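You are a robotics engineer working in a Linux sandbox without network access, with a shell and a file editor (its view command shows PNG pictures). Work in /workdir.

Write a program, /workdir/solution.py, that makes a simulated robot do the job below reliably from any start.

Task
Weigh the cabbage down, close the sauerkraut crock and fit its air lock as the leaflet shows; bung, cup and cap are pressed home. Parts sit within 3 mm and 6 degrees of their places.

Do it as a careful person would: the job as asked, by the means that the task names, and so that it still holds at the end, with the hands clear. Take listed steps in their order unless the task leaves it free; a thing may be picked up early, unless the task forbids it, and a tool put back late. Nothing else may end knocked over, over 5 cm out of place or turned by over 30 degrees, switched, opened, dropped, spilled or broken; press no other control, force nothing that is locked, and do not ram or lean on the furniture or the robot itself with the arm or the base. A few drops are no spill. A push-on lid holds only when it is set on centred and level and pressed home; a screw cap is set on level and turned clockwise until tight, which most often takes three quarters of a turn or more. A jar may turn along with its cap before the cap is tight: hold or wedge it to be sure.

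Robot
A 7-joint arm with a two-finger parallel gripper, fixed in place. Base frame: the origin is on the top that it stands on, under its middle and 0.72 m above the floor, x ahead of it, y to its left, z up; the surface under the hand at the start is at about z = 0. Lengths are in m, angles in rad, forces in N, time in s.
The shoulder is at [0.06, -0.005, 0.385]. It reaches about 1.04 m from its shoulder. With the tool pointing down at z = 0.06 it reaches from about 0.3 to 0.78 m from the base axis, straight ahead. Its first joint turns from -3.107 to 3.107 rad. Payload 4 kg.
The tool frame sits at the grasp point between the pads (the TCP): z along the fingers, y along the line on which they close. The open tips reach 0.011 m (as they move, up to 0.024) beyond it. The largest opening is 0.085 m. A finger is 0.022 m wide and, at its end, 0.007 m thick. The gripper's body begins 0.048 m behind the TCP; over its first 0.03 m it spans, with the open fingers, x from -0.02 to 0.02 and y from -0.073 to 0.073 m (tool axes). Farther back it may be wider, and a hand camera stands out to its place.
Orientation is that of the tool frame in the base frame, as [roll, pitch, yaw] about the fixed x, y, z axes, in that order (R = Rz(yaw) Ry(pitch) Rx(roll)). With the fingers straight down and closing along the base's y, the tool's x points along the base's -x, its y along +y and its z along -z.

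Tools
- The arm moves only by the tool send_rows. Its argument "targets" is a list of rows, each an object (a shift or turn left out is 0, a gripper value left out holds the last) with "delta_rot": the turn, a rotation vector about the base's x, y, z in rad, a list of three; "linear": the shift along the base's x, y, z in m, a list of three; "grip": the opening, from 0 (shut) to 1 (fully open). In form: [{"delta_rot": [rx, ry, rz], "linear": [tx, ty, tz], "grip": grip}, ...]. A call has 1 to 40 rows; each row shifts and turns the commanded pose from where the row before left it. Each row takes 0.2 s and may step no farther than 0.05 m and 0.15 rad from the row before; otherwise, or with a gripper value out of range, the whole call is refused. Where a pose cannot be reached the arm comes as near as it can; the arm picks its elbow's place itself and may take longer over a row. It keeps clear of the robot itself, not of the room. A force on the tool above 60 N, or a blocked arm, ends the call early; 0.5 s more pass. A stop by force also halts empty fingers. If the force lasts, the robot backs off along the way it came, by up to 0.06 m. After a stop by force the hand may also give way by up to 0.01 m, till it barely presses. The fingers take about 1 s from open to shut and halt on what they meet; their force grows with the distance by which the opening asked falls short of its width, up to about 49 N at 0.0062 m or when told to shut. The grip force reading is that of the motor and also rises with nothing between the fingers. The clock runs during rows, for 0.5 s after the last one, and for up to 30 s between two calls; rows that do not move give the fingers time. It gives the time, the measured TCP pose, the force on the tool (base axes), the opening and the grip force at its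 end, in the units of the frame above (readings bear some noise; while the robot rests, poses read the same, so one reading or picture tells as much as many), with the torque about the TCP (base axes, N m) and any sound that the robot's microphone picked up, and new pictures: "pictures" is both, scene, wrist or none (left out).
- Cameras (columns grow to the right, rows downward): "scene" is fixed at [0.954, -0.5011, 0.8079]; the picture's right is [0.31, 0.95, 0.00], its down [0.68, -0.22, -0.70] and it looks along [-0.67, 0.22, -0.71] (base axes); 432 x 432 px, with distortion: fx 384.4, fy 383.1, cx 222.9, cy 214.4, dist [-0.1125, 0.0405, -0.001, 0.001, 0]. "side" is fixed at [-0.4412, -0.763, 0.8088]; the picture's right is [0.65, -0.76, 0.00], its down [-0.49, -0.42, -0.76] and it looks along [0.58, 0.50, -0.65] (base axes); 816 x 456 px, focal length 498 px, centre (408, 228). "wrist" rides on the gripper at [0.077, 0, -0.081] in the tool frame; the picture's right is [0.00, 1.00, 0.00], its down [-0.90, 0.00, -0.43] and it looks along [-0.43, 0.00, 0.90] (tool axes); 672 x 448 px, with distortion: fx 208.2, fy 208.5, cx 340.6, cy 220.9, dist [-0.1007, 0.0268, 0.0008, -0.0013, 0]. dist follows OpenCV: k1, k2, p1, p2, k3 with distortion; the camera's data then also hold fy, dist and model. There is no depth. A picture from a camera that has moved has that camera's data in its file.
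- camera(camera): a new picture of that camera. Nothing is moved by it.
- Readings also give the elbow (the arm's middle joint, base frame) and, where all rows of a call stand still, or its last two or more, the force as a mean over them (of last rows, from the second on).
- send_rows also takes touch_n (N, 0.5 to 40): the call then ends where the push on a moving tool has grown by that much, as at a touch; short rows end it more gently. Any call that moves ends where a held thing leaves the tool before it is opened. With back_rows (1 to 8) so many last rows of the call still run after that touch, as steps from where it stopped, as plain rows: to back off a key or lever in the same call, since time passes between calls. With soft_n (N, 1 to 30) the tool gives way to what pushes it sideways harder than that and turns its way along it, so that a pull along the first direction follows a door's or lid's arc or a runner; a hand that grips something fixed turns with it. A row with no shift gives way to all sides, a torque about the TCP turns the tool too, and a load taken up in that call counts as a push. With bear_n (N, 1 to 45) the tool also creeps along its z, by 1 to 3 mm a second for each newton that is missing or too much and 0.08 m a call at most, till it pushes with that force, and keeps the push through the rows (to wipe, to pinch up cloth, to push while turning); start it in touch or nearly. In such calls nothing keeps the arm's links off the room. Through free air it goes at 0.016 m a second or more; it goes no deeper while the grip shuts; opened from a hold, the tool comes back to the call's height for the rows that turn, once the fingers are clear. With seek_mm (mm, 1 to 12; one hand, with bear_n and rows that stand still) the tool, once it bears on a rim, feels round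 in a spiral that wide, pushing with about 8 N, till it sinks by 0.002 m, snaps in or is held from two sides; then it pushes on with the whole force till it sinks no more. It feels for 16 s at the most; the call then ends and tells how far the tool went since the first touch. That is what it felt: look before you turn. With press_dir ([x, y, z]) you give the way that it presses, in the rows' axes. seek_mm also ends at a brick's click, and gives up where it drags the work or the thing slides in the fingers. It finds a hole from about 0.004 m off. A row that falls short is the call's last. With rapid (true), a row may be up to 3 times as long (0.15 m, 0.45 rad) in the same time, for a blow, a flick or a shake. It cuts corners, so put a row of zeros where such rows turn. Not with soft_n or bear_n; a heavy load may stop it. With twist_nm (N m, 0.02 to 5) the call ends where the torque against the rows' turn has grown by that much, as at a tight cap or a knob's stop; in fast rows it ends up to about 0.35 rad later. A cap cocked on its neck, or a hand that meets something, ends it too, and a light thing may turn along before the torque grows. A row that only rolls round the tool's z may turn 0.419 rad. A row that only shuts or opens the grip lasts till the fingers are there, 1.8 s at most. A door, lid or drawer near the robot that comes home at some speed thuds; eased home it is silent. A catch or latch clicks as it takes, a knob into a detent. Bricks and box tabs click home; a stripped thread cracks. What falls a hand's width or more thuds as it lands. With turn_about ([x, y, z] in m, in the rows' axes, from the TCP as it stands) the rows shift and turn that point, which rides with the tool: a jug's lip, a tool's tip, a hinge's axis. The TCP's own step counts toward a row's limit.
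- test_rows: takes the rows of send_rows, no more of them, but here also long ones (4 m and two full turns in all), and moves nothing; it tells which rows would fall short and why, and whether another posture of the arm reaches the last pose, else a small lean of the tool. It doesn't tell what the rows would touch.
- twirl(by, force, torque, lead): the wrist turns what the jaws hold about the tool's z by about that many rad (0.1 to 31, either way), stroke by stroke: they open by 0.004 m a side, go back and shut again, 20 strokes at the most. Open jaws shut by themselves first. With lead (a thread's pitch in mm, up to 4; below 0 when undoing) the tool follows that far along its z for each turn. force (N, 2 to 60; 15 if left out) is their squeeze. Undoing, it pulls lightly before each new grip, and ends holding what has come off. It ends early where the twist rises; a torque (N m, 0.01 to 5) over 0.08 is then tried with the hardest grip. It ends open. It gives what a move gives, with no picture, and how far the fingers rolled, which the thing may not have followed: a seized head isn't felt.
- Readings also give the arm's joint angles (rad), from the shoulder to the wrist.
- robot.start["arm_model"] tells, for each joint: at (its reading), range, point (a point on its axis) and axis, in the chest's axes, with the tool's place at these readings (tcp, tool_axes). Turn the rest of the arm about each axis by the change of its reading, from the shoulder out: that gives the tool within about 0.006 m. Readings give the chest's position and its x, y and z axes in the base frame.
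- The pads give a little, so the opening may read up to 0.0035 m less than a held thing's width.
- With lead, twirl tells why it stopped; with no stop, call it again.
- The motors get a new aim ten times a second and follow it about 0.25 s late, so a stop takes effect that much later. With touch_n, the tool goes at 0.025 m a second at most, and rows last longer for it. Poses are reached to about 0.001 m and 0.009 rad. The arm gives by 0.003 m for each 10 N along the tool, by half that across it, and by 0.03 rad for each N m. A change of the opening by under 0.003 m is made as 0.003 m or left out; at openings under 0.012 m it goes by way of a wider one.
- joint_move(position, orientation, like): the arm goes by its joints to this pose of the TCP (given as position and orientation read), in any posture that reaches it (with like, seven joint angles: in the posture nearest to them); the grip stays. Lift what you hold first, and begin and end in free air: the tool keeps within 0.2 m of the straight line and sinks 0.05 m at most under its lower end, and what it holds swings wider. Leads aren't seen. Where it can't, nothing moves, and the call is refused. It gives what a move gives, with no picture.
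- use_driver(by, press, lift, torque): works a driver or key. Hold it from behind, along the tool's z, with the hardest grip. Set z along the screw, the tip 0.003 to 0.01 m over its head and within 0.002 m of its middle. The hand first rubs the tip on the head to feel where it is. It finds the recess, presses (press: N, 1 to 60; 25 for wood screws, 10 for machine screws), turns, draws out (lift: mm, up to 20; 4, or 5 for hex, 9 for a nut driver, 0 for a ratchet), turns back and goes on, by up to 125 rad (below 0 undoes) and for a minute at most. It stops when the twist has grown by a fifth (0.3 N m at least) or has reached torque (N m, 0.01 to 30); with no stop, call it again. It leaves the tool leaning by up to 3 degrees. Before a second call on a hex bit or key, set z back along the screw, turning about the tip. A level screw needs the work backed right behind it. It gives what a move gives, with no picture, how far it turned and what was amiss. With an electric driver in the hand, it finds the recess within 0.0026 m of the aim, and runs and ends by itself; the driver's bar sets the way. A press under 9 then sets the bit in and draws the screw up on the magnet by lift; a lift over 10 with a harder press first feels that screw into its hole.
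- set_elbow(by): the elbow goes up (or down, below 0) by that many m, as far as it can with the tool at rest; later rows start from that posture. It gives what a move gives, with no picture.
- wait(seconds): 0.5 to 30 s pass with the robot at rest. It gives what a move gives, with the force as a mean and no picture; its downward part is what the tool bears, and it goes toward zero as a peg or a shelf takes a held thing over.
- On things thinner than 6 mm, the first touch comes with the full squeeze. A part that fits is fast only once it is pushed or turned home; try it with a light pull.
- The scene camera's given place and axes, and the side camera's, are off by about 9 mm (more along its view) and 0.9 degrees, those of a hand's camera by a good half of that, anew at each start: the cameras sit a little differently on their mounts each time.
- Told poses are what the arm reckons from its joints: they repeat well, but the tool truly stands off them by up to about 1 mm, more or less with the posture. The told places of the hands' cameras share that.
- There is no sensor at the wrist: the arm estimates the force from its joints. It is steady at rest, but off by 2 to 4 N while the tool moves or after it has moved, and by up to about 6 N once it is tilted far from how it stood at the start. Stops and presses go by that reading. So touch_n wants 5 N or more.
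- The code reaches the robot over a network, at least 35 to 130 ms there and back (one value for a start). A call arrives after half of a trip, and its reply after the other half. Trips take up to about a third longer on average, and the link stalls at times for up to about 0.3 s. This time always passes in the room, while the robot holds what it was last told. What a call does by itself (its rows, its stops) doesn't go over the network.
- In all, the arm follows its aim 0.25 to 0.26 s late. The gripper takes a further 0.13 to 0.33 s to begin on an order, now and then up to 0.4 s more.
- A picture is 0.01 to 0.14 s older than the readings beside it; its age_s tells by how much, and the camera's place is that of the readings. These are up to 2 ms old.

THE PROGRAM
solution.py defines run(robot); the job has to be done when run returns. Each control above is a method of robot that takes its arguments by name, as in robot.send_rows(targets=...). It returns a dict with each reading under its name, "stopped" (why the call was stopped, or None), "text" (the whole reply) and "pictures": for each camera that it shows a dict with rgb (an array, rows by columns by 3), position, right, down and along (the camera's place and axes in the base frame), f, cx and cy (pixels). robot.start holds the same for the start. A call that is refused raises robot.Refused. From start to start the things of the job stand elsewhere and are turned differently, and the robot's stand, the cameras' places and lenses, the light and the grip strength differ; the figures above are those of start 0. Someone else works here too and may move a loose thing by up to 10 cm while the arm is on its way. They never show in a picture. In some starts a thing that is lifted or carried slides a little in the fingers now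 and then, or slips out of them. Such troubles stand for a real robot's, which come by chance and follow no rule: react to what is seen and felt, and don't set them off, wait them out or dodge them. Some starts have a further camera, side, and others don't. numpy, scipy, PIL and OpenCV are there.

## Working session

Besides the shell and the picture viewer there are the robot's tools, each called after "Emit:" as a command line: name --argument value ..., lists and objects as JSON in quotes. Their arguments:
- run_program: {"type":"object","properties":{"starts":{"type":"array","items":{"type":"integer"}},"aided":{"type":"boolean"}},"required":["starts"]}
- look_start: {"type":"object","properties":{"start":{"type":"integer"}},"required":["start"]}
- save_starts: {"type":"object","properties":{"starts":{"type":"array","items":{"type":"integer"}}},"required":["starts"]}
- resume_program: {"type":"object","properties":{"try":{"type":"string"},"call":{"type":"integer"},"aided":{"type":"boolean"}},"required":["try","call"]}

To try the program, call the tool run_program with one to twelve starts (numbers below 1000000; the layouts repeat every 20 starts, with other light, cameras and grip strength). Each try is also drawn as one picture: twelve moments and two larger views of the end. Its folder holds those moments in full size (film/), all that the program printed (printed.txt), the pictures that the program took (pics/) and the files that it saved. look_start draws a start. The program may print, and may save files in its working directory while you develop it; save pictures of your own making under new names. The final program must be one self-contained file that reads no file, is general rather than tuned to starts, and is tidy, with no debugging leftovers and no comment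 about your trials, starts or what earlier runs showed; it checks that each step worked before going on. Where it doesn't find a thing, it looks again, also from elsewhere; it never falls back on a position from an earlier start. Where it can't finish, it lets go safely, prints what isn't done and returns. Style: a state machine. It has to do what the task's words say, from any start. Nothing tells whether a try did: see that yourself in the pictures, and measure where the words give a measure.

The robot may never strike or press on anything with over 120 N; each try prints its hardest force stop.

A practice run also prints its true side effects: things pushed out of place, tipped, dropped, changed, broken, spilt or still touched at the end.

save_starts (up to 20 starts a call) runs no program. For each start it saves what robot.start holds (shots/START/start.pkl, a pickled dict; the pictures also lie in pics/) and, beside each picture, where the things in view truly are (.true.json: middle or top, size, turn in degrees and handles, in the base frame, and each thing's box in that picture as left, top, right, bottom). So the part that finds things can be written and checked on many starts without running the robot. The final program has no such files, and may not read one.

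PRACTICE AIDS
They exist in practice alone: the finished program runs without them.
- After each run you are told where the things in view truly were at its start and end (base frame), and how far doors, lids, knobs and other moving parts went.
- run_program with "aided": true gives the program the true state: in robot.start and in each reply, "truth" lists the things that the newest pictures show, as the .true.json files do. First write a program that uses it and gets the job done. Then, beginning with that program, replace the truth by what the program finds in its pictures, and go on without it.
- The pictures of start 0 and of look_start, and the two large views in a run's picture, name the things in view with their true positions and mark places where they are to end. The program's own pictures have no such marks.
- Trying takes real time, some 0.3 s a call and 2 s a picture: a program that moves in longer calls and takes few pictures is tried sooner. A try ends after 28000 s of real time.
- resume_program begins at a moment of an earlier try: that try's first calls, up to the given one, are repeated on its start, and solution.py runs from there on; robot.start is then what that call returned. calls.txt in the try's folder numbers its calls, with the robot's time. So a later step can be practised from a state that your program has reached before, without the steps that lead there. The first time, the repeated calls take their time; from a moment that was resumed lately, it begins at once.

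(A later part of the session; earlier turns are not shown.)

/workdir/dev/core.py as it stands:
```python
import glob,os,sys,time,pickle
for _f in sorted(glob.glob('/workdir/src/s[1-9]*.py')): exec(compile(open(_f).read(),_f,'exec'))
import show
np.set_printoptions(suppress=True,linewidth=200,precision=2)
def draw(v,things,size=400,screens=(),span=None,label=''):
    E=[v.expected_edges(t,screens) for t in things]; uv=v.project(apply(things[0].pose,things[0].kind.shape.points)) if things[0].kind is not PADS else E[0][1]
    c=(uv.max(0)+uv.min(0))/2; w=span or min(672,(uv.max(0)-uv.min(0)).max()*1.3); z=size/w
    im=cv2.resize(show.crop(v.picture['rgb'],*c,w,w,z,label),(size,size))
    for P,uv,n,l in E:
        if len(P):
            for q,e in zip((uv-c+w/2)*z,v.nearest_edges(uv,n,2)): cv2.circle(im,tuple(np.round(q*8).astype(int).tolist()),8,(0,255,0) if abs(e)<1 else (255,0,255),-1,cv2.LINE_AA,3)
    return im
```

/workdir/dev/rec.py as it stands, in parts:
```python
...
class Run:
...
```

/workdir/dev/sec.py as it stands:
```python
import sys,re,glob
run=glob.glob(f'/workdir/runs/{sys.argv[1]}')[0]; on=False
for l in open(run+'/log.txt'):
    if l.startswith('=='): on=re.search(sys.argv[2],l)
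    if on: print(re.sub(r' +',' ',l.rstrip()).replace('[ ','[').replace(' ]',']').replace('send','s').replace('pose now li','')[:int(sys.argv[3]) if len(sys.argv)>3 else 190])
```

Emit:
run_program --starts '[100,101,102,103,104,105,106,107]'

```text
start 100: the program ran to its end; ended at 597 s after 291 calls; force stops 0; side effects: none; picture: runs/012_start100/film.png
truly, at the start (base frame, m): sauerkraut crock middle [0.142, -0.225, 0.09], turned 1.0 degrees; pressing disc middle [-0.043, -0.282, 0.035], turned 1.0 degrees; half weight middle [0.105, -0.375, 0.031], turned -39.0 degrees; half weight middle [-0.08, -0.449, 0.031], turned 140.0 degrees; rubber gasket middle [0.368, -0.213, 0.017], turned 17.0 degrees; crock lid middle [-0.205, -0.274, 0.036], turned 1.0 degrees; air lock bell middle [0.202, -0.361, 0.03], turned -166.0 degrees; rubber bung middle [0.569, -0.357, 0.025], turned -125.0 degrees; air lock cup middle [0.644, -0.23, 0.018], turned -152.0 degrees; air lock cap middle [0.367, -0.422, 0.022], turned -177.0 degrees; crock leaflet middle [0.479, 0.031, 0.133], turned -3.0 degrees; radio tuning knob middle [0.259, 0.253, 0.226], turned to 0.0 degrees (shut 0.0, open 270.0)
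truly, at the end (base frame, m): sauerkraut crock middle [0.142, -0.225, 0.09], turned 1.0 degrees; pressing disc middle [0.141, -0.225, 0.133], turned 32.0 degrees; half weight middle [0.142, -0.197, 0.137], turned 1.0 degrees; half weight middle [0.142, -0.254, 0.137], turned -179.0 degrees; rubber gasket middle [0.142, -0.224, 0.167], turned 19.0 degrees; crock lid middle [0.142, -0.226, 0.187], turned 61.0 degrees; air lock bell middle [0.143, -0.225, 0.252], turned -166.0 degrees; rubber bung middle [0.142, -0.226, 0.21], turned -171.0 degrees; air lock cup middle [0.142, -0.226, 0.235], turned -95.0 degrees; air lock cap middle [0.142, -0.226, 0.266], turned 169.0 degrees; crock board middle [0.143, -0.3, 0.017], turned 1.0 degrees
truly, parts that move: radio tuning knob turns from 0 (shut) to 270 (open) degrees: 0 at the start, 0 to 0 on the way, 0 at the end; microwave power dial turns from 0 (shut) to 180 (open) degrees: 180 at the start, 180 to 180 on the way, 180 at the end; microwave timer dial turns from 0 (shut) to 300 (open) degrees: 0 at the start, 0 to 0 on the way, 0 at the end; radio volume knob turns from 0 (shut) to 270 (open) degrees: 0 at the start, 0 to 0 on the way, 0 at the end
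The crock is closed and its air lock is fitted.

start 101: the program ran to its end; ended at 700 s after 326 calls; force stops 0; side effects: none; picture: runs/012_start101/film.png
truly, at the start (base frame, m): sauerkraut crock middle [0.167, -0.224, 0.09], turned 2.0 degrees; pressing disc middle [-0.016, -0.285, 0.035], turned 2.0 degrees; half weight middle [0.211, -0.429, 0.031], turned 155.0 degrees; half weight middle [-0.01, -0.442, 0.031], turned 90.0 degrees; rubber gasket middle [0.428, -0.253, 0.017], turned 95.0 degrees; crock lid middle [-0.178, -0.281, 0.036], turned 2.0 degrees; air lock bell middle [0.194, -0.345, 0.03], turned -154.0 degrees; rubber bung middle [0.105, -0.341, 0.025], turned -55.0 degrees; air lock cup middle [0.571, -0.404, 0.03], turned -35.0 degrees; air lock cap middle [0.469, -0.424, 0.022], turned 126.0 degrees; crock board middle [0.17, -0.299, 0.017], turned 2.0 degrees
truly, at the end (base frame, m): sauerkraut crock middle [0.167, -0.224, 0.09], turned 2.0 degrees; pressing disc middle [0.167, -0.225, 0.133], turned 49.0 degrees; half weight middle [0.169, -0.254, 0.137], turned -178.0 degrees; half weight middle [0.166, -0.195, 0.137], turned 3.0 degrees; rubber gasket middle [0.167, -0.223, 0.167], turned -23.0 degrees; crock lid middle [0.166, -0.223, 0.187], turned 77.0 degrees; air lock bell middle [0.166, -0.222, 0.252], turned -136.0 degrees; rubber bung middle [0.166, -0.223, 0.21], turned -24.0 degrees; air lock cup middle [0.166, -0.223, 0.235], turned -73.0 degrees; air lock cap middle [0.166, -0.223, 0.266], turned 113.0 degrees; crock board middle [0.17, -0.299, 0.017], turned 2.0 degrees
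truly, parts that move: microwave timer dial turns from 0 (shut) to 300 (open) degrees: 0 at the start, 0 to 0 on the way, 0 at the end; microwave power dial turns from 0 (shut) to 180 (open) degrees: 180 at the start, 180 to 180 on the way, 180 at the end; radio volume knob turns from 0 (shut) to 270 (open) degrees: 0 at the start, 0 to 0 on the way, 0 at the end
grasp: the gasket is no longer between the fingers
The crock is closed and its air lock is fitted.

start 102: the program ran to its end; ended at 722 s after 341 calls; force stops 0; side effects: none; picture: runs/012_start102/film.png
truly, at the start (base frame, m): sauerkraut crock middle [0.149, -0.236, 0.09], turned 1.0 degrees; pressing disc middle [0.18, -0.43, 0.035], turned 144.0 degrees; half weight middle [0.009, -0.454, 0.031], turned 97.0 degrees; half weight middle [-0.206, -0.414, 0.031], turned 163.0 degrees; rubber gasket middle [0.355, -0.293, 0.017], turned 1.0 degrees; crock lid middle [-0.197, -0.285, 0.036], turned 1.0 degrees; air lock bell middle [0.603, -0.362, 0.012], turned 92.0 degrees; rubber bung middle [0.391, -0.424, 0.025], turned 6.0 degrees; air lock cup middle [0.312, -0.16, 0.03], turned 16.0 degrees; air lock cap middle [0.513, -0.409, 0.022], turned 147.0 degrees; crock leaflet middle [0.477, 0.06, 0.133], turned 4.0 degrees; radio tuning knob middle [0.259, 0.253, 0.226], turned to 0.0 degrees (shut 0.0, open 270.0)
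truly, at the end (base frame, m): sauerkraut crock middle [0.149, -0.236, 0.09], turned 1.0 degrees; pressing disc middle [0.149, -0.235, 0.133], turned 144.0 degrees; half weight middle [0.15, -0.206, 0.137], turned 1.0 degrees; half weight middle [0.15, -0.264, 0.137], turned -179.0 degrees; rubber gasket middle [0.15, -0.236, 0.167], turned -26.0 degrees; crock lid middle [0.15, -0.236, 0.187], turned 61.0 degrees; air lock bell middle [0.15, -0.237, 0.252], turned -155.0 degrees; rubber bung middle [0.15, -0.236, 0.21], turned -23.0 degrees; air lock cup middle [0.15, -0.236, 0.235], turned 120.0 degrees; air lock cap middle [0.15, -0.236, 0.268], turned 118.0 degrees; crock board middle [0.15, -0.311, 0.017], turned 1.0 degrees
truly, parts that move: radio tuning knob turns from 0 (shut) to 270 (open) degrees: 0 at the start, 0 to 0 on the way, 0 at the end; microwave power dial turns from 0 (shut) to 180 (open) degrees: 180 at the start, 180 to 180 on the way, 180 at the end; microwave timer dial turns from 0 (shut) to 300 (open) degrees: 0 at the start, 0 to 0 on the way, 0 at the end; radio volume knob turns from 0 (shut) to 270 (open) degrees: 0 at the start, 0 to 0 on the way, 0 at the end
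The crock is closed and its air lock is fitted.

start 103: the program ran to its end; ended at 588 s after 293 calls; force stops 0; side effects: none; picture: runs/012_start103/film.png
truly, at the start (base frame, m): sauerkraut crock middle [0.158, -0.217, 0.09], turned 0.0 degrees; pressing disc middle [0.01, -0.397, 0.035], turned 64.0 degrees; half weight middle [0.195, -0.432, 0.031], turned -76.0 degrees; half weight middle [-0.164, -0.447, 0.031], turned 10.0 degrees; rubber gasket middle [0.376, -0.223, 0.017], turned -67.0 degrees; crock lid middle [-0.189, -0.26, 0.036], turned 0.0 degrees; air lock bell middle [0.414, -0.361, 0.03], turned -115.0 degrees; rubber bung middle [0.341, -0.407, 0.025], turned -15.0 degrees; air lock cup middle [0.477, -0.434, 0.03], turned -33.0 degrees; air lock cap middle [0.529, -0.335, 0.022], turned -30.0 degrees; crock leaflet middle [0.426, 0.072, 0.133], turned -5.0 degrees
truly, at the end (base frame, m): sauerkraut crock middle [0.159, -0.218, 0.09], turned 0.0 degrees; pressing disc middle [0.158, -0.217, 0.133], turned 94.0 degrees; half weight middle [0.158, -0.246, 0.137], turned 180.0 degrees; half weight middle [0.159, -0.188, 0.137], turned 0.0 degrees; rubber gasket middle [0.159, -0.218, 0.167], turned -129.0 degrees; crock lid middle [0.159, -0.218, 0.187], turned 74.0 degrees; air lock bell middle [0.16, -0.218, 0.252], turned -131.0 degrees; rubber bung middle [0.159, -0.218, 0.21], turned -15.0 degrees; air lock cup middle [0.159, -0.218, 0.235], turned -75.0 degrees; air lock cap middle [0.159, -0.218, 0.266], turned -59.0 degrees; crock board middle [0.158, -0.292, 0.017], turned 0.0 degrees
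truly, parts that move: microwave power dial turns from 0 (shut) to 180 (open) degrees: 180 at the start, 180 to 180 on the way, 180 at the end; microwave timer dial turns from 0 (shut) to 300 (open) degrees: 0 at the start, 0 to 0 on the way, 0 at the end
The crock is closed and its air lock is fitted.

start 104: the program ran to its end; ended at 636 s after 331 calls; force stops 0; side effects: none; picture: runs/012_start104/film.png
truly, at the start (base frame, m): sauerkraut crock middle [0.165, -0.22, 0.09], turned -1.0 degrees; pressing disc middle [0.013, -0.404, 0.035], turned 50.0 degrees; half weight middle [0.205, -0.388, 0.031], turned 90.0 degrees; half weight middle [-0.165, -0.398, 0.031], turned -162.0 degrees; rubber gasket middle [0.348, -0.237, 0.017], turned -2.0 degrees; crock lid middle [-0.182, -0.26, 0.036], turned -1.0 degrees; air lock bell middle [0.328, -0.431, 0.03], turned 59.0 degrees; rubber bung middle [0.126, -0.456, 0.025], turned 91.0 degrees; air lock cup middle [0.651, -0.261, 0.018], turned 6.0 degrees; air lock cap middle [0.602, -0.367, 0.019], turned 169.0 degrees; crock leaflet middle [0.464, 0.073, 0.133], turned -8.0 degrees; radio tuning knob middle [0.259, 0.253, 0.226], turned to 0.0 degrees (shut 0.0, open 270.0)
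truly, at the end (base frame, m): sauerkraut crock middle [0.165, -0.22, 0.09], turned -1.0 degrees; pressing disc middle [0.166, -0.22, 0.133], turned 80.0 degrees; half weight middle [0.166, -0.249, 0.137], turned 179.0 degrees; half weight middle [0.166, -0.191, 0.137], turned -1.0 degrees; rubber gasket middle [0.167, -0.22, 0.167], turned -65.0 degrees; crock lid middle [0.168, -0.22, 0.187], turned 73.0 degrees; air lock bell middle [0.169, -0.219, 0.252], turned 59.0 degrees; rubber bung middle [0.168, -0.22, 0.21], turned 96.0 degrees; air lock cup middle [0.168, -0.22, 0.235], turned 48.0 degrees; air lock cap middle [0.168, -0.219, 0.268], turned 112.0 degrees; crock board middle [0.164, -0.295, 0.017], turned -1.0 degrees
truly, parts that move: radio tuning knob turns from 0 (shut) to 270 (open) degrees: 0 at the start, 0 to 0 on the way, 0 at the end; microwave timer dial turns from 0 (shut) to 300 (open) degrees: 0 at the start, 0 to 0 on the way, 0 at the end; microwave power dial turns from 0 (shut) to 180 (open) degrees: 180 at the start, 180 to 180 on the way, 180 at the end; radio volume knob turns from 0 (shut) to 270 (open) degrees: 0 at the start, 0 to 0 on the way, 0 at the end
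press: the arm did not get where it was sent
locate: the arm did not get where it was sent
survey: the arm did not get where it was sent
survey: the arm did not get where it was sent
survey: the arm did not get where it was sent
survey: the arm did not get where it was sent
survey: the arm did not get where it was sent
survey: the arm did not get where it was sent
survey: the arm did not get where it was sent
survey: the arm did not get where it was sent
survey: the arm did not get where it was sent
survey: the arm did not get where it was sent
survey: the arm did not get where it was sent
survey: the arm did not get where it was sent
survey: the arm did not get where it was sent
survey: the arm did not get where it was sent
Not done: air lock cap

start 105: the program ran to its end; ended at 617 s after 300 calls; force stops 0; side effects: none; picture: runs/012_start105/film.png
truly, at the start (base frame, m): sauerkraut crock middle [0.149, -0.222, 0.09], turned 1.0 degrees; pressing disc middle [-0.036, -0.28, 0.035], turned 1.0 degrees; half weight middle [0.001, -0.405, 0.031], turned 1.0 degrees; half weight middle [-0.148, -0.454, 0.031], turned -23.0 degrees; rubber gasket middle [0.172, -0.407, 0.017], turned 12.0 degrees; crock lid middle [-0.198, -0.272, 0.036], turned 1.0 degrees; air lock bell middle [0.547, -0.269, 0.03], turned 141.0 degrees; rubber bung middle [0.486, -0.383, 0.025], turned 11.0 degrees; air lock cup middle [0.38, -0.264, 0.03], turned 94.0 degrees; air lock cap middle [0.282, -0.289, 0.022], turned -84.0 degrees; crock board middle [0.15, -0.297, 0.017], turned 1.0 degrees
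truly, at the end (base frame, m): sauerkraut crock middle [0.149, -0.222, 0.09], turned 1.0 degrees; pressing disc middle [0.148, -0.222, 0.133], turned 29.0 degrees; half weight middle [0.148, -0.193, 0.137], turned 1.0 degrees; half weight middle [0.149, -0.251, 0.137], turned -179.0 degrees; rubber gasket middle [0.148, -0.222, 0.167], turned 12.0 degrees; crock lid middle [0.148, -0.223, 0.187], turned 61.0 degrees; air lock bell middle [0.148, -0.222, 0.252], turned 94.0 degrees; rubber bung middle [0.148, -0.223, 0.21], turned -17.0 degrees; air lock cup middle [0.148, -0.223, 0.235], turned 121.0 degrees; air lock cap middle [0.149, -0.223, 0.268], turned -111.0 degrees; crock board middle [0.15, -0.297, 0.017], turned 1.0 degrees
truly, parts that move: microwave power dial turns from 0 (shut) to 180 (open) degrees: 180 at the start, 180 to 180 on the way, 180 at the end; microwave timer dial turns from 0 (shut) to 300 (open) degrees: 0 at the start, 0 to 0 on the way, 0 at the end; radio volume knob turns from 0 (shut) to 270 (open) degrees: 0 at the start, 0 to 0 on the way, 0 at the end
The crock is closed and its air lock is fitted.

start 106: the program ran to its end; ended at 588 s after 277 calls; force stops 0; side effects: none; picture: runs/012_start106/film.png
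truly, at the start (base frame, m): sauerkraut crock middle [0.155, -0.224, 0.09], turned 0.0 degrees; pressing disc middle [-0.03, -0.278, 0.035], turned 0.0 degrees; half weight middle [0.022, -0.415, 0.031], turned -23.0 degrees; half weight middle [-0.192, -0.432, 0.031], turned 149.0 degrees; rubber gasket middle [0.384, -0.277, 0.017], turned -77.0 degrees; crock lid middle [-0.192, -0.267, 0.036], turned 0.0 degrees; air lock bell middle [0.191, -0.34, 0.03], turned -127.0 degrees; rubber bung middle [0.139, -0.433, 0.025], turned 113.0 degrees; air lock cup middle [0.538, -0.411, 0.03], turned 87.0 degrees; air lock cap middle [0.318, -0.436, 0.022], turned 77.0 degrees; crock leaflet middle [0.48, 0.049, 0.133], turned -12.0 degrees
truly, at the end (base frame, m): sauerkraut crock middle [0.155, -0.224, 0.09], turned 0.0 degrees; pressing disc middle [0.155, -0.224, 0.133], turned 45.0 degrees; half weight middle [0.156, -0.196, 0.137], turned -1.0 degrees; half weight middle [0.154, -0.253, 0.137], turned 180.0 degrees; rubber gasket middle [0.155, -0.224, 0.167], turned -93.0 degrees; crock lid middle [0.155, -0.224, 0.187], turned 74.0 degrees; air lock bell middle [0.155, -0.226, 0.252], turned -112.0 degrees; rubber bung middle [0.155, -0.224, 0.21], turned 128.0 degrees; air lock cup middle [0.155, -0.224, 0.235], turned -74.0 degrees; air lock cap middle [0.155, -0.224, 0.266], turned 78.0 degrees; crock board middle [0.154, -0.299, 0.017], turned 0.0 degrees
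truly, parts that move: microwave power dial turns from 0 (shut) to 180 (open) degrees: 180 at the start, 180 to 180 on the way, 180 at the end; microwave timer dial turns from 0 (shut) to 300 (open) degrees: 0 at the start, 0 to 0 on the way, 0 at the end; radio volume knob turns from 0 (shut) to 270 (open) degrees: 0 at the start, 0 to 0 on the way, 0 at the end; radio tuning knob turns from 0 (shut) to 270 (open) degrees: 0 at the start, 0 to 0 on the way, 0 at the end
The crock is closed and its air lock is fitted.

start 107: the program ran to its end; ended at 669 s after 326 calls; force stops 0; side effects: none; picture: runs/012_start107/film.png
truly, at the start (base frame, m): sauerkraut crock middle [0.153, -0.215, 0.09], turned -1.0 degrees; pressing disc middle [-0.033, -0.267, 0.035], turned -1.0 degrees; half weight middle [0.01, -0.44, 0.031], turned 111.0 degrees; half weight middle [-0.229, -0.421, 0.031], turned 139.0 degrees; rubber gasket middle [0.373, -0.238, 0.017], turned 19.0 degrees; crock lid middle [-0.195, -0.255, 0.036], turned -1.0 degrees; air lock bell middle [0.109, -0.431, 0.03], turned -31.0 degrees; rubber bung middle [0.608, -0.261, 0.013], turned -49.0 degrees; air lock cup middle [0.464, -0.441, 0.03], turned 73.0 degrees; air lock cap middle [0.283, -0.413, 0.022], turned -107.0 degrees; crock leaflet middle [0.41, 0.021, 0.133], turned 1.0 degrees
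truly, at the end (base frame, m): sauerkraut crock middle [0.153, -0.216, 0.09], turned -1.0 degrees; pressing disc middle [0.153, -0.215, 0.133], turned 41.0 degrees; half weight middle [0.153, -0.186, 0.137], turned 0.0 degrees; half weight middle [0.153, -0.245, 0.137], turned 180.0 degrees; rubber gasket middle [0.152, -0.215, 0.167], turned -25.0 degrees; crock lid middle [0.153, -0.215, 0.187], turned 73.0 degrees; air lock bell middle [0.152, -0.216, 0.252], turned -3.0 degrees; rubber bung middle [0.153, -0.215, 0.21], turned 97.0 degrees; air lock cup middle [0.153, -0.215, 0.235], turned -75.0 degrees; air lock cap middle [0.153, -0.215, 0.266], turned -107.0 degrees; crock board middle [0.152, -0.291, 0.017], turned -1.0 degrees
truly, parts that move: microwave power dial turns from 0 (shut) to 180 (open) degrees: 180 at the start, 180 to 180 on the way, 180 at the end; microwave timer dial turns from 0 (shut) to 300 (open) degrees: 0 at the start, 0 to 0 on the way, 0 at the end; radio volume knob turns from 0 (shut) to 270 (open) degrees: 0 at the start, 0 to 0 on the way, 0 at the end; radio tuning knob turns from 0 (shut) to 270 (open) degrees: 0 at the start, 0 to 0 on the way, 0 at the end
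The crock is closed and its air lock is fitted.
```

```bash
cd /workdir && python3 dev/sec.py 012_start104 '(GRASP|CARRY|INSERT|PRESS|RECOVER|LOCATE|SURVEY|SET_DOWN) air lock cap' 330 | head -90
```

```text
== LOCATE air lock cap
 #258 t558 s22 [437.3 -146.9 -234.5] -> [602.5 -366.5 83.9] F[0.1 1.5 0.3] g84.8/0 q[-0.7 1.2 -0.2 1. 0.2 1. -1.7]
 #259 t559 s1 [0. 0. 0.] {'pictures': 'wrist'} -> [601.9 -366.3 83.1] F[0. 1.4 0.6] g84.8/0
 #260 t564 s21 [-0.3 0.6 -0.5] -> [601.8 -366.6 83.1] F[-0.4 0.5 -1.7] g84.8/0
 #261 t565 s1 [0. 0. 0.] {'pictures': 'wrist'} -> [601.8 -366.6 83.1] F[-0.5 0.5 -1.7] g84.8/0
 located cap [601.3 -367.1 18.8] T29.3 y0.0 s0.82 e318
 -> GRASP cpu 0.9
== GRASP air lock cap
 #262 t568 s3 [0. 0. 0.] {'grip': 55.0} -> [601.8 -366.7 83.1] F[-0.4 0.4 -1.7] g54.8/0
 #263 t570 s6 [4.2 -0.4 10.5] -> [606.2 -366.4 93.8] F[-0.6 0.4 0.3] g54.8/0
 #264 t573 s14 [-0.2 -0.7 -58.9] {'touch_n': 8} -> [605.5 -367.9 34.7] F[-0.4 1.8 1.3] g54.8/0 q[-0.6 1.5 -0.5 0.4 0.6 1.5 0.4]
 #265 t574 s1 [0.3 0.5 0.2] -> [606.6 -367.5 34.6] F[-0.1 1.5 0.8] g54.8/0
 #266 t575 s1 [-0.4 0.2 0.2] -> [606.3 -367.9 35.7] F[0. 0.8 -0.1] g54.8/0
 #267 t575 s1 [-0.2 0.5 -0.5] -> [605.9 -366.6 34.5] F[-1.8 0.6 0.] g54.8/0
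 #268 t576 s1 [0.1 -0.4 0.3] -> [606.3 -367. 35.2] F[-0.7 0.2 0.4] g54.8/0
 #269 t577 s1 [0. 0. 0.] {'pictures': 'wrist'} -> [606.2 -367. 35.] F[-0.7 0.3 0.2] g54.8/0
 #270 t579 s3 [0. 0. 0.] {'grip': 36.0} -> [606.2 -367. 35.1] F[-0.5 0.4 0.5] g40.5/21
 plan cost 0.09 final True hold 16 lean at goal 16
 -> CARRY cpu 0.3
== CARRY air lock cap
 #271 t580 s3 [0. 0. 71.9] -> [605.3 -366.8 106.7] F[-0.4 1.9 -1.6] g40.5/20 q[-0.6 1.4 -0.5 0.4 0.5 1.6 0.4]
 #272 t587 s21 [-441. 151.1 209.9] -> [165.7 -215.6 317.] F[0.7 -0.3 0.9] g40.5/21 q[-0.2 -0.4 0.6 2.4 0.4 0.8 -0.5]
 #273 t588 s1 [0. 0. 0.] {'pictures': 'wrist'} -> [165.7 -215.9 316.4] F[1.3 -0.5 0.] g40.5/22
 inhand cap [167.4 -218.9 300.4] T0.4 y-61.0 s0.90 e229 | moved [0. 0. 0.] [0. 0. 0.] | plan cap [167.4 -218.9 300.4] T0.4 y-61.0 s0.00 e0
 -> INSERT cpu 0.2
== INSERT air lock cap
 #274 t589 s4 [-1.4 -0.1 -16.9] {'touch_n': 8} -> [164.1 -216.1 299.5] F[-0.4 0.3 0.8] g40.5/21
 #275 t590 s3 [0.2 0.1 -13.] {'touch_n': 8} -> [164. -215.9 287.] F[-0.7 0.2 0.1] g40.5/21
 #276 t592 s10 [0.3 -0.1 -19.5] {'touch_n': 8} -> [164. -215.9 284.1] F[-2. 0.7 1.7] g40.5/20 row 3: TOUCH pos {'stopped in row 3': 'the force on the tool changed by as much as was asked; the commanded '}
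 #277 t593 s6 [0. 0. 0.] {'bear_n': 14} -> [165.9 -215.1 284.3] F[-0.6 0.3 1.4] g40.5/21 row 1: the arm was blocked (forearm on the robot's body); the commanded pose is {'the forearm leant on something, up to 78 N': '', 'stopped in row 1': "the arm was blocked (forearm on the robot's body); the commanded pose is now the"}
 #278 t594 s3 [0. 0. 0.] {'grip': 55.0} -> [166.2 -214.9 284.2] F[-0.8 0.4 0.3] g55.6/0 {'the forearm leant on something, up to 34 N': ''}
 #279 t595 s2 [0. 0. 36.] -> [166.5 -215. 284.2] F[-1. 0.9 1.8] g55.6/0 row 1: the arm was blocked (forearm on the robot's body); the commanded pose is {'the forearm leant on something, up to 29 N': '', 'stopped in row 1': "the arm was blocked (forearm on the robot's body); the commanded pose is now the"}
 #280 t597 s3 [0. 0. 0.] {'grip': 85.0} -> [166.8 -214.9 284.2] F[-1. 0.8 1.8] g85.3/0 {'the forearm leant on something, up to 16 N': ''}
 -> PRESS cpu 0.1
== PRESS air lock cap
 #281 t599 s3 [0. 0. 0.] {'grip': 0.0} -> [166.2 -215.4 284.4] F[-0.2 0.4 1.7] g40.5/52 {'the forearm leant on something, up to 16 N': ''}
 #282 t600 s2 [0. 0. 38.3] -> [166.2 -215.4 284.4] F[-0.2 0.4 1.7] g40.5/52 row 1: the arm was blocked (forearm on the robot's body); the commanded pose is {'the forearm leant on something, up to 14 N': '', 'stopped in row 1': "the arm was blocked (forearm on the robot's body); the commanded pose is now the"}
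 #283 t601 s7 [1.6 -2.6 36.] -> [166.2 -215.4 284.4] F[-0.1 0.4 1.7] g40.5/52 row 1: the arm was blocked (forearm on the robot's body); the commanded pose is {'the forearm leant on something, up to 14 N': '', 'stopped in row 1': "the arm was blocked (forearm on the robot's body); the commanded pose is now the"}
!! press: the arm did not get where it was sent
 -> RECOVER cpu 0.0
== RECOVER air lock cap
 #284 t602 s2 [0. 0. 38.3] -> [166.2 -215.4 284.4] F[-0.2 0.3 1.7] g40.5/52 row 1: the arm was blocked (forearm on the robot's body); the commanded pose is {'the forearm leant on something, up to 14 N': '', 'stopped in row 1': "the arm was blocked (forearm on the robot's body); the commanded pose is now the"}
 #285 t604 s3 [0. 0. 0.] {'grip': 85.0} -> [166.6 -215.3 284.4] F[0.7 0.7 1.3] g85.3/0 {'the forearm leant on something, up to 15 N': ''}
 -> LOCATE cpu 0.0
== LOCATE air lock cap
 #286 t604 s1 [0. 0. 20.9] -> [166.6 -215.3 284.4] F[0.7 0.9 1.4] g85.3/0 row 1: the arm was blocked (forearm on the robot's body); the commanded pose is {'the forearm leant on something, up to 9 N': '', 'stopped in row 1': "the arm was blocked (forearm on the robot's body); the commanded pose is now the"}
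 #287 t605 s12 [-1.8 -3.4 45.6] -> [166.6 -215.3 284.4] F[0.5 0.7 1.4] g85.3/0 row 1: the arm was blocked (forearm on the robot's body); the commanded pose is {'the forearm leant on something, up to 9 N': '', 'stopped in row 1': "the arm was blocked (forearm on the robot's body); the commanded pose is now the"}
!! locate: the arm did not get where it was sent
 -> RECOVER cpu 0.0
== RECOVER air lock cap
 #288 t606 s1 [0. 0. 20.9] -> [166.6 -215.3 284.4] F[0.5 0.7 1.3] g85.3/0 row 1: the arm was blocked (forearm on the robot's body); the commanded pose is {'the forearm leant on something, up to 9 N': '', 'stopped in row 1': "the arm was blocked (forearm on the robot's body); the commanded pose is now the"}
 -> SURVEY cpu 0.0
== SURVEY air lock cap
 #289 t606 s1 [0. 0. 20.9] -> [166.6 -215.3 284.4] F[0.7 0.8 1.4] g85.3/0 row 1: the arm was blocked (forearm on the robot's body); the commanded pose is {'the forearm leant on something, up to 9 N': '', 'stopped in row 1': "the arm was blocked (forearm on the robot's body); the commanded pose is now the"}
 #290 t607 s16 [-346.6 -64.7 -14.4] -> [166.6 -215.3 284.4] F[0.5 0.7 1.5] g85.3/0 q[-0.2 -0.3 0.7 2.5 0.4 0.6 -0.4] row 1: the arm was blocked (forearm on the robot's body); the commanded pose is {'the forearm leant on something, up to 8 N': '', 'stopped in row 1': "the arm was blocked (forearm on the robot's body); the command
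!! survey: the arm did not get where it was sent
 mount [3.3 0. 2.3] [-13. 16.3 3.2]
 survey crock [164.8 -218.7 89.2] T0.0 y179.1 s0.84 e5046
 survey board [163.5 -292.5 6.] T0.0 y-0.8 s0.72 e2216
 survey stand [509. -269.2 22.3] T0.0 y-0.0 s0.78 e201
 -> RECOVER cpu 0.0
== RECOVER air lock cap
 #291 t608 s1 [0. 0. 20.9] -> [166.6 -215.3 284.4] F[0.6 0.8 1.4] g85.3/0 row 1: the arm was blocked (forearm on the robot's body); the commanded pose is {'the forearm leant on something, up to 8 N': '', 'stopped in row 1': "the arm was blocked (forearm on the robot's body); the commanded pose is now the"}
 -> SURVEY cpu 0.0
== SURVEY air lock cap
 #292 t608 s1 [0. 0. 20.9] -> [166.6 -215.3 284.4] F[0.6 0.8 1.5] g85.3/0 row 1: the arm was blocked (forearm on the robot's body); the commanded pose is {'the forearm leant on something, up to 8 N': '', 'stopped in row 1': "the arm was blocked (forearm on the robot's body); the commanded pose is now the"}
 #293 t609 s16 [-316.6 -144.7 15.6] -> [166.6 -215.3 284.4] F[0.6 0.7 1.4] g85.3/0 q[-0.2 -0.3 0.7 2.5 0.4 0.6 -0.4] row 1: the arm was blocked (forearm on the robot's body); the commanded pose is {'the forearm leant on something, up to 8 N': '', 'stopped in row 1': "the arm was blocked (forearm on the robot's body); the command
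!! survey: the arm did not get where it was sent
 mount [3.3 0. 2.3] [-13. 16.3 3.2]
 survey crock [164.8 -218.7 89.2] T0.0 y179.1 s0.84 e5046
 survey board [163.5 -292.5 6.] T0.0 y-0.8 s0.72 e2216
 survey stand [509. -269.2 22.3] T0.0 y-0.0 s0.78 e201
 -> RECOVER cpu 0.0
== RECOVER air lock cap
 #294 t610 s1 [0. 0. 20.9] -> [166.8 -215.2 284.5] F[0.3 0.9 0.3] g85.3/0 row 1: the arm was blocked (forearm on the robot's body); the commanded pose is {'the forearm leant on something, up to 19 N': '', 'stopped in row 1': "the arm was blocked (forearm on the robot's body); the commanded pose is now the"}
 -> SURVEY cpu 0.0
== SURVEY air lock cap
 #295 t610 s1 [0. 0. 20.8] -> [167. -215.2 284.6] F[0.3 1.1 0.4] g85.3/0 row 1: the arm was blocked (forearm on the robot's body); the commanded pose is {'the forearm leant on something, up to 9 N': '', 'stopped in row 1': "the arm was blocked (forearm on the robot's body); the commanded pose is now the"}
 #296 t611 s15 [-297. -94.8 55.4] -> [167.2 -215.1 284.6] F[0.3 1. 0.4] g85.3/0 q[-0.2 -0.3 0.7 2.5 0.4 0.6 -0.4] row 1: the arm was blocked (forearm on the robot's body); the commanded pose is {'the forearm leant on something, up to 8 N': '', 'stopped in row 1': "the arm was blocked (forearm on the robot's body); the commanded 
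!! survey: the arm did not get where it was sent
 mount [3.3 0. 2.3] [-13. 16.3 3.2]
 survey crock [164.8 -218.7 89.2] T0.0 y179.1 s0.84 e5046
 survey board [163.5 -292.5 6.] T0.0 y-0.8 s0.72 e2216
 survey stand [509. -269.2 22.3] T0.0 y-0.0 s0.78 e201
 -> RECOVER cpu 0.0
== RECOVER air lock cap
 #297 t612 s2 [0. 0. 25.7] -> [167.4 -215. 284.7] F[0.4 1. 0.4] g85.3/0 row 1: the arm was blocked (forearm on the robot's body); the commanded pose is {'the forearm leant on something, up to 8 N': '', 'stopped in row 1': "the arm was blocked (forearm on the robot's body); the commanded pose is now the"}
 -> SURVEY cpu 0.0
== SURVEY air lock cap
 #298 t612 s2 [0. 0. 25.6] -> [167.6 -215. 284.8] F[0.4 1. 0.4] g85.3/0 row 1: the arm was blocked (forearm on the robot's body); the commanded pose is {'the forearm leant on something, up to 8 N': '', 'stopped in row 1': "the arm was blocked (forearm on the robot's body); the commanded pose is now the"}
```

```bash
cd /workdir && for s in 102 105 103; do echo "#### $s"; python3 dev/sec.py 012_start$s '(INSERT|PRESS|INSPECT) air lock cap' 260; done
```

```text
#### 102
== INSERT air lock cap
 #320 t687 s4 [0.3 0.5 -16.9] {'touch_n': 8} -> [150.5 -236.6 301.2] F[-0.3 1.1 2.1] g40.7/23
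 #321 t688 s4 [-0.1 0.3 -13.8] {'touch_n': 8} -> [150.3 -236.2 287.4] F[0.5 -0.2 1.] g40.7/23
 #322 t690 s10 [0.1 -0.1 -19.] {'touch_n': 8} -> [150.4 -236.4 284.5] F[0.1 0.9 1.3] g40.7/24 row 5: TOUCH pos {'stopped in row 5': 'the force on the tool changed by as much as was asked; the commanded '}
 #323 t692 s6 [0. 0. 0.] {'bear_n': 14} -> [150.2 -236.7 284.2] F[0.1 2.1 13.4] g40.7/23
 #324 t693 s1 [0. 0. 3.2] -> [150.1 -236.6 284.3] F[-0.5 2.3 9.8] g40.7/23
 #325 t694 s1 [0. 0. 2.2] -> [150.1 -236.6 284.5] F[0.3 1.2 0.5] g40.7/23
 #326 t695 s3 [0. 0. 0.] {'grip': 55.0} -> [150.2 -236.6 284.4] F[0.2 0.9 0.1] g54.7/0
 #327 t696 s2 [0. 0. 32.9] -> [149.9 -236.8 317.3] F[-0.3 -0.4 -2.4] g54.7/0
 #328 t698 s3 [0. 0. 0.] {'grip': 85.0} -> [150.5 -235.9 316.9] F[-0.4 -0.5 -2.1] g85.0/0
 -> PRESS cpu 0.1
== PRESS air lock cap
 #329 t700 s3 [0. 0. 0.] {'grip': 0.0} -> [150.5 -235.9 316.9] F[-0.4 -0.4 -2.1] g0.0/38
 #330 t702 s5 [-0.7 -0.4 4.3] -> [149.3 -237. 321.1] F[-1.5 0.2 -1.6] g0.0/39
 #331 t704 s5 [0.5 0.7 -18.1] {'touch_n': 8} -> [149.6 -236.3 303.1] F[-0.4 0.1 1.6] g0.0/38
 #332 t705 s6 [0. 0. 0.] {'bear_n': 25} -> [150.2 -237.2 300.7] F[-1.6 3.3 25.1] g0.0/38
 #333 t706 s1 [0. 0. 6.5] -> [150.3 -237. 301.3] F[-1.5 -0.5 9.] g0.0/38 {'heard': 'snap'}
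 #334 t707 s1 [0. 0. 2.] -> [150.2 -236.8 301.4] F[-1.3 -1.7 4.6] g0.0/38
 #335 t708 s1 [0. 0. 19.8] -> [149.9 -236. 320.2] F[0.9 0.2 -1.5] g0.0/38
 #336 t710 s3 [0. 0. 0.] {'grip': 85.0} -> [149.9 -235.6 320.6] F[1.1 0.1 -1.4] g85.0/0
 -> INSPECT cpu 0.0
== INSPECT air lock cap
 #337 t714 s13 [-0.7 -0.8 -2.8] -> [149.3 -236.7 317.5] F[-2. 0.6 0.1] g85.0/0
 #338 t714 s1 [0. 0. 0.] {'pictures': 'wrist'} -> [149.3 -236.7 317.6] F[-2. 0.5 0.1] g85.0/0
 #339 t719 s21 [-0.1 0.3 0.2] -> [149.1 -237.1 317.5] F[-1.9 0.8 -0.6] g85.0/0
 #340 t720 s1 [0. 0. 0.] {'pictures': 'wrist'} -> [149.1 -237.1 317.5] F[-1.9 0.8 -0.6] g85.0/0
 inspected cap [150.1 -235.9 265.7] T0.0 y-179.1 s0.00 e0
 base crock [149.3 -236.4 89.5] T0.0 y0.9 s0.86 e4929 | lid [150.1 -235.9 186.7] T0.0 y-74.3 s0.00 e0
 -> LEAVE cpu 0.7
#### 105
== INSERT air lock cap
 #278 t582 s4 [-0.1 -0.4 -16.9] {'touch_n': 8} -> [148.5 -224.5 301.5] F[1.6 -1.4 -1.2] g40.3/17
 #279 t583 s3 [0.3 -0.2 -12.9] {'touch_n': 8} -> [149.1 -225.1 289.] F[-1.9 -1.4 -0.1] g40.3/17
 #280 t584 s10 [-0.3 0.4 -19.4] {'touch_n': 8} -> [149. -225.3 285.1] F[-0.2 -0.3 0.8] g40.3/17 row 4: TOUCH pos {'stopped in row 4': 'the force on the tool changed by as much as was asked; the commanded '}
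 #281 t586 s6 [0. 0. 0.] {'bear_n': 14} -> [149. -225.6 284.1] F[-2. 2.3 14.8] g40.3/16
 #282 t587 s1 [0. 0. 3.6] -> [149. -225.5 284.3] F[-1.5 0.6 4.2] g40.3/17
 #283 t589 s3 [0. 0. 0.] {'grip': 55.0} -> [149.1 -225.6 283.3] F[-2.6 1.5 0.9] g55.1/0
 #284 t590 s2 [0. 0. 34.1] -> [148.3 -224.9 317.6] F[-2.4 -1.9 -2.7] g55.1/0
 #285 t591 s3 [0. 0. 0.] {'grip': 85.0} -> [148.5 -225. 317.4] F[-2.1 -2.1 -2.3] g85.1/0
 -> PRESS cpu 0.1
== PRESS air lock cap
 #286 t594 s3 [0. 0. 0.] {'grip': 0.0} -> [148.5 -225. 317.3] F[-1.9 -2.1 -2.6] g0.0/43
 #287 t596 s6 [-0.1 1.5 2.7] -> [148. -223.5 319.8] F[-0.7 -0.8 -0.2] g0.0/43
 #288 t597 s4 [0.4 0. -16.6] {'touch_n': 8} -> [148.9 -223.7 303.4] F[-3.8 -0.3 -1.2] g0.0/42
 #289 t598 s1 [-0.4 0.2 -0.1] -> [148.7 -223.9 303.4] F[-4.8 -0.2 -0.9] g0.0/42
 #290 t598 s1 [-0.2 0.3 -0.1] -> [148.2 -223.1 303.7] F[-3.7 -1.5 -0.4] g0.0/44
 #291 t600 s6 [0. 0. 0.] {'bear_n': 25} -> [148.2 -223.9 300.8] F[-4.7 3.7 24.6] g0.0/46
 #292 t601 s1 [0. 0. 6.3] -> [148.4 -223.7 301.4] F[-3.6 -0.7 6.2] g0.0/45 {'heard': 'snap'}
 #293 t602 s1 [0. 0. 1.2] -> [148.3 -223.6 301.4] F[-3.5 -0.6 5.9] g0.0/46
 #294 t602 s1 [0. 0. 18.6] -> [148. -223.3 318.8] F[-1.5 -0.5 -1.1] g0.0/42
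 #295 t605 s3 [0. 0. 0.] {'grip': 85.0} -> [148. -223.4 318.5] F[-1.6 -0.2 -0.8] g85.1/0
 -> INSPECT cpu 0.0
== INSPECT air lock cap
 #296 t608 s13 [0.5 1.3 -2.] -> [149.2 -222.3 317.2] F[-2.3 -0.7 0.1] g85.1/0
 #297 t609 s1 [0. 0. 0.] {'pictures': 'wrist'} -> [149.2 -222.2 317.2] F[-2.5 -0.7 0.3] g85.1/0
 #298 t614 s21 [-0.7 0.1 -0.7] -> [149.2 -222.5 316.7] F[-2.5 -0.6 0.8] g85.1/0
 #299 t615 s1 [0. 0. 0.] {'pictures': 'wrist'} -> [149.2 -222.5 316.7] F[-2.5 -0.8 1.1] g85.1/0
 inspected cap [148.1 -222.8 265.8] T0.0 y-178.9 s0.00 e0
 base crock [148.7 -222.2 89.7] T0.0 y1.1 s0.85 e5017 | lid [148.1 -222.8 186.8] T0.0 y-179.3 s0.00 e0
 -> LEAVE cpu 0.7
#### 103
== INSERT air lock cap
 #270 t553 s4 [-0.4 -0.1 -17.3] {'touch_n': 8} -> [159.6 -217.3 300.6] F[1. -1.6 0.3] g40.8/18
 #271 t554 s1 [-0.1 -0.4 0.1] -> [159. -218.5 300.5] F[1.3 -0.9 -0.1] g40.8/19
 #272 t555 s1 [0.3 0.4 0.1] -> [159.7 -217.5 300.6] F[1. -0.8 -0.3] g40.8/19
 #273 t556 s3 [-0.2 -0.4 -12.9] {'touch_n': 8} -> [159.5 -217.9 287.3] F[1.6 -0.1 0.] g40.8/19
 #274 t558 s10 [-0. -0. -18.6] {'touch_n': 8} -> [159.3 -218.2 284.2] F[0.8 -0.1 1.1] g40.8/19 row 5: TOUCH pos {'stopped in row 5': 'the force on the tool changed by as much as was asked; the commanded '}
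 #275 t559 s6 [0. 0. 0.] {'bear_n': 14} -> [159.3 -218.5 283.8] F[-0.4 2.2 13.5] g40.8/19
 #276 t560 s1 [0. 0. 3.2] -> [159.3 -218.5 284.] F[0.8 0.8 7.9] g40.8/18
 #277 t561 s1 [0. 0. 1.7] -> [159.2 -218.1 284.1] F[0.4 -0.3 2.9] g40.8/19
 #278 t562 s3 [0. 0. 0.] {'grip': 55.0} -> [159.4 -218.4 283.2] F[1. -0.4 0.2] g55.2/0
 #279 t563 s2 [0. 0. 33.7] -> [159. -218.2 317.] F[0.8 -0.8 -1.7] g55.2/0
 #280 t565 s3 [0. 0. 0.] {'grip': 85.0} -> [159.1 -218.2 316.9] F[0.7 -0.6 -1.8] g85.2/0
 -> PRESS cpu 0.1
== PRESS air lock cap
 #281 t568 s3 [0. 0. 0.] {'grip': 0.0} -> [159.1 -218.2 316.9] F[0.6 -0.6 -1.8] g0.0/38
 #282 t569 s5 [0. 0.1 3.6] -> [159.4 -218.1 320.2] F[0.1 -1.3 -0.3] g0.0/38
 #283 t570 s4 [-0.3 0. -17.1] {'touch_n': 8} -> [159.1 -217.9 303.1] F[1.1 -0.5 -0.2] g0.0/38
 #284 t572 s6 [0. 0. 0.] {'bear_n': 25} -> [159.3 -218.2 299.8] F[-1.1 4.6 24.4] g0.0/39 {'heard': 'snap'}
 #285 t573 s1 [0. 0. 6.3] -> [159.2 -218.1 300.1] F[0.7 0.3 8.] g0.0/39
 #286 t574 s1 [0. 0. 1.7] -> [159.2 -218.1 300.1] F[0.7 0.2 5.7] g0.0/39
 #287 t574 s1 [0. 0. 20.5] -> [158.6 -217.6 319.] F[0.3 -1.2 -1.8] g0.0/38
 #288 t577 s3 [0. 0. 0.] {'grip': 85.0} -> [158.7 -217.8 318.7] F[0.2 -1.2 -1.8] g85.2/0
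 -> INSPECT cpu 0.0
== INSPECT air lock cap
 #289 t580 s13 [-0.3 0.4 -1.6] -> [158.9 -217.9 317.3] F[0.4 -0.8 -1.2] g85.2/0
 #290 t581 s1 [0. 0. 0.] {'pictures': 'wrist'} -> [158.9 -217.9 317.3] F[0.4 -0.8 -1.3] g85.2/0
 #291 t586 s21 [-0.5 0.5 -0.2] -> [158.7 -218.2 316.9] F[1.1 -1.2 -0.4] g85.2/0
 #292 t586 s1 [0. 0. 0.] {'pictures': 'wrist'} -> [158.7 -218.2 316.8] F[1.1 -1.2 -0.5] g85.2/0
 inspected cap [159.4 -218. 265.7] T0.0 y179.8 s0.00 e0
 base crock [158.4 -217.3 89.3] T0.0 y179.8 s0.85 e5289 | lid [159.4 -218. 186.7] T0.0 y-60.6 s0.00 e0
 -> LEAVE cpu 0.5
```

View /workdir/runs/012_start104/film.png

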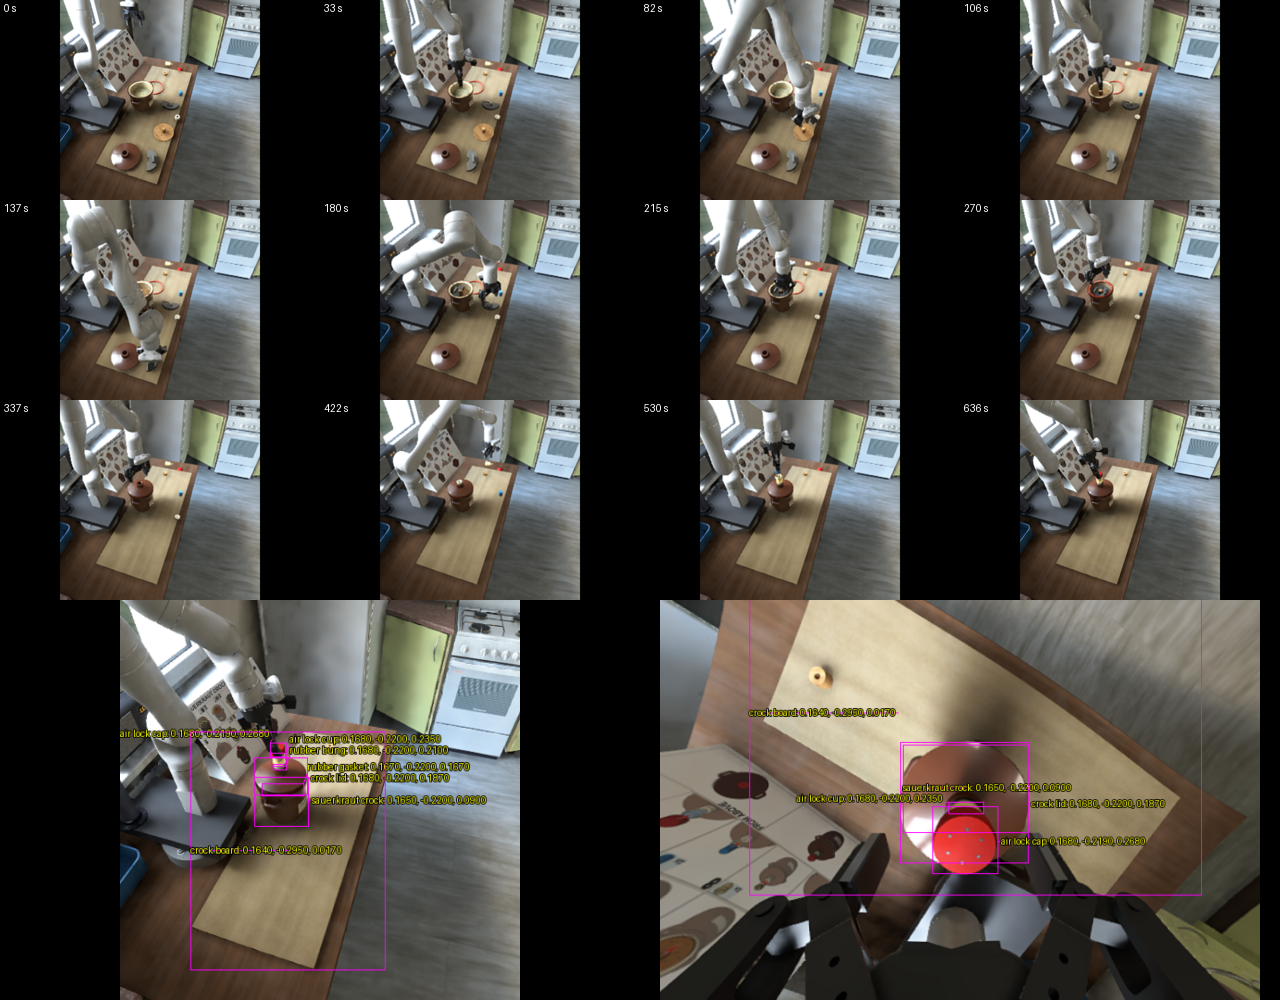

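```bash
cd /workdir/dev && python3 - <<'E'
from rec import *
R=Run('012_start104')
for n in (272,274,275,276,277,278,279,283):
    r=R.calls[n][2]; print(n,r['joint angles'],r['elbow'],r['orientation'])
print(R.calls[277][2]['text'])
print(R.calls[0][2]['arm_model'])
E
grep -l "leant\|blocked" ../runs/*/log.txt; ls ../runs/012_start104/film; sed -n 270,282p ../runs/012_start104/calls.txt
```

```text
272 [-0.215, -0.367, 0.642, 2.438, 0.412, 0.764, -0.476] [-0.085, 0.0251, 0.779] [3.135, -0.279, -1.063]
274 [-0.176, -0.34, 0.723, 2.487, 0.435, 0.675, -0.473] [-0.0761, 0.0171, 0.7827] [-3.14, -0.279, -1.067]
275 [-0.164, -0.311, 0.778, 2.522, 0.433, 0.599, -0.449] [-0.0642, 0.0131, 0.7869] [-3.131, -0.283, -1.068]
276 [-0.162, -0.304, 0.787, 2.529, 0.433, 0.583, -0.445] [-0.0609, 0.0119, 0.7878] [-3.131, -0.283, -1.068]
277 [-0.223, -0.281, 0.749, 2.527, 0.375, 0.569, -0.363] [-0.0509, 0.0182, 0.7898] [-3.129, -0.281, -1.054]
278 [-0.223, -0.279, 0.749, 2.527, 0.375, 0.571, -0.363] [-0.0509, 0.0182, 0.7898] [-3.131, -0.279, -1.053]
279 [-0.223, -0.279, 0.747, 2.527, 0.374, 0.569, -0.365] [-0.0509, 0.0182, 0.7898] [-3.131, -0.279, -1.053]
283 [-0.223, -0.279, 0.749, 2.525, 0.375, 0.571, -0.361] [-0.0509, 0.0182, 0.7898] [-3.131, -0.279, -1.052]
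time: 592.6
position: [0.1659, -0.2151, 0.2843]
orientation: [-3.129, -0.281, -1.054]
wrist_force: [-0.6, 0.3, 1.4]
torque: [-0.09, 0.13, -0.06]
finger_gap: 0.0405
finger_force: 20.8
joint angles: [-0.223, -0.281, 0.749, 2.527, 0.375, 0.569, -0.363]
elbow: [-0.0509, 0.0182, 0.7898]
joints allow a turn about the tool's z of: [0.0, -4.712]
the forearm leant on something, up to 78 N
chest position: [0.0001, -0.0001, 0.3848]
chest axes: [[1.0, 0.0, 0.0], [0.0, 1.0, 0.0], [0.0, 0.0, 1.0]]
hardest press of base, trunk or arm so far: 71 N
stops so far: 1
stopped in row 1: the arm was blocked (forearm on the robot's body); the commanded pose is now the measured one
{'at': [0.3941, 0.54367, 0.81402, 1.39591, -0.3941, 1.36886, -2.71626], 'range': [[-3.05433, 3.05433], [-2.19911, 2.19911], [-3.05433, 3.05433], [0.03491, 2.53073], [-3.05433, 3.05433], [-2.04204, 2.04204], [-3.05433, 3.05433]], 'point': [[0.06, 0.0, -0.1283], [0.0621, -0.005, 0.0], [0.165, 0.0309, 0.1801], [0.2674, 0.0783, 0.3577], [0.4554, -0.0004, 0.3135], [0.55, -0.0431, 0.2922], [0.55, -0.0429, 0.1248]], 'axis': [[0.0, 0.0, 1.0], [-0.384, 0.9233, 0.0], [-0.4776, -0.1986, -0.8559], [0.3109, 0.8729, -0.3761], [-0.8923, 0.4044, 0.2008], [0.4128, 0.9108, 0.0], [0.0002, -0.0001, 1.0]], 'slides': [False, False, False, False, False, False, False], 'tcp': [0.55, -0.0429, -0.0173], 'tool_axes': [[-1.0, 0.0001, 0.0002], [0.0001, 1.0, 0.0001], [-0.0002, 0.0001, -1.0]]}
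../runs/005_start6/log.txt
../runs/012_start104/log.txt
00_0s.png
01_33s.png
02_82s.png
03_106s.png
04_137s.png
05_180s.png
06_215s.png
07_270s.png
08_337s.png
09_422s.png
10_530s.png
11_636s.png
270 578.9 s send_rows
271 580.1 s send_rows
272 586.8 s send_rows
273 587.6 s send_rows
274 589.2 s send_rows
275 590.4 s send_rows
276 591.7 s send_rows
277 592.6 s send_rows
278 594.4 s send_rows
279 595.2 s send_rows
280 597.0 s send_rows
281 599.4 s send_rows
282 600.1 s send_rows
```

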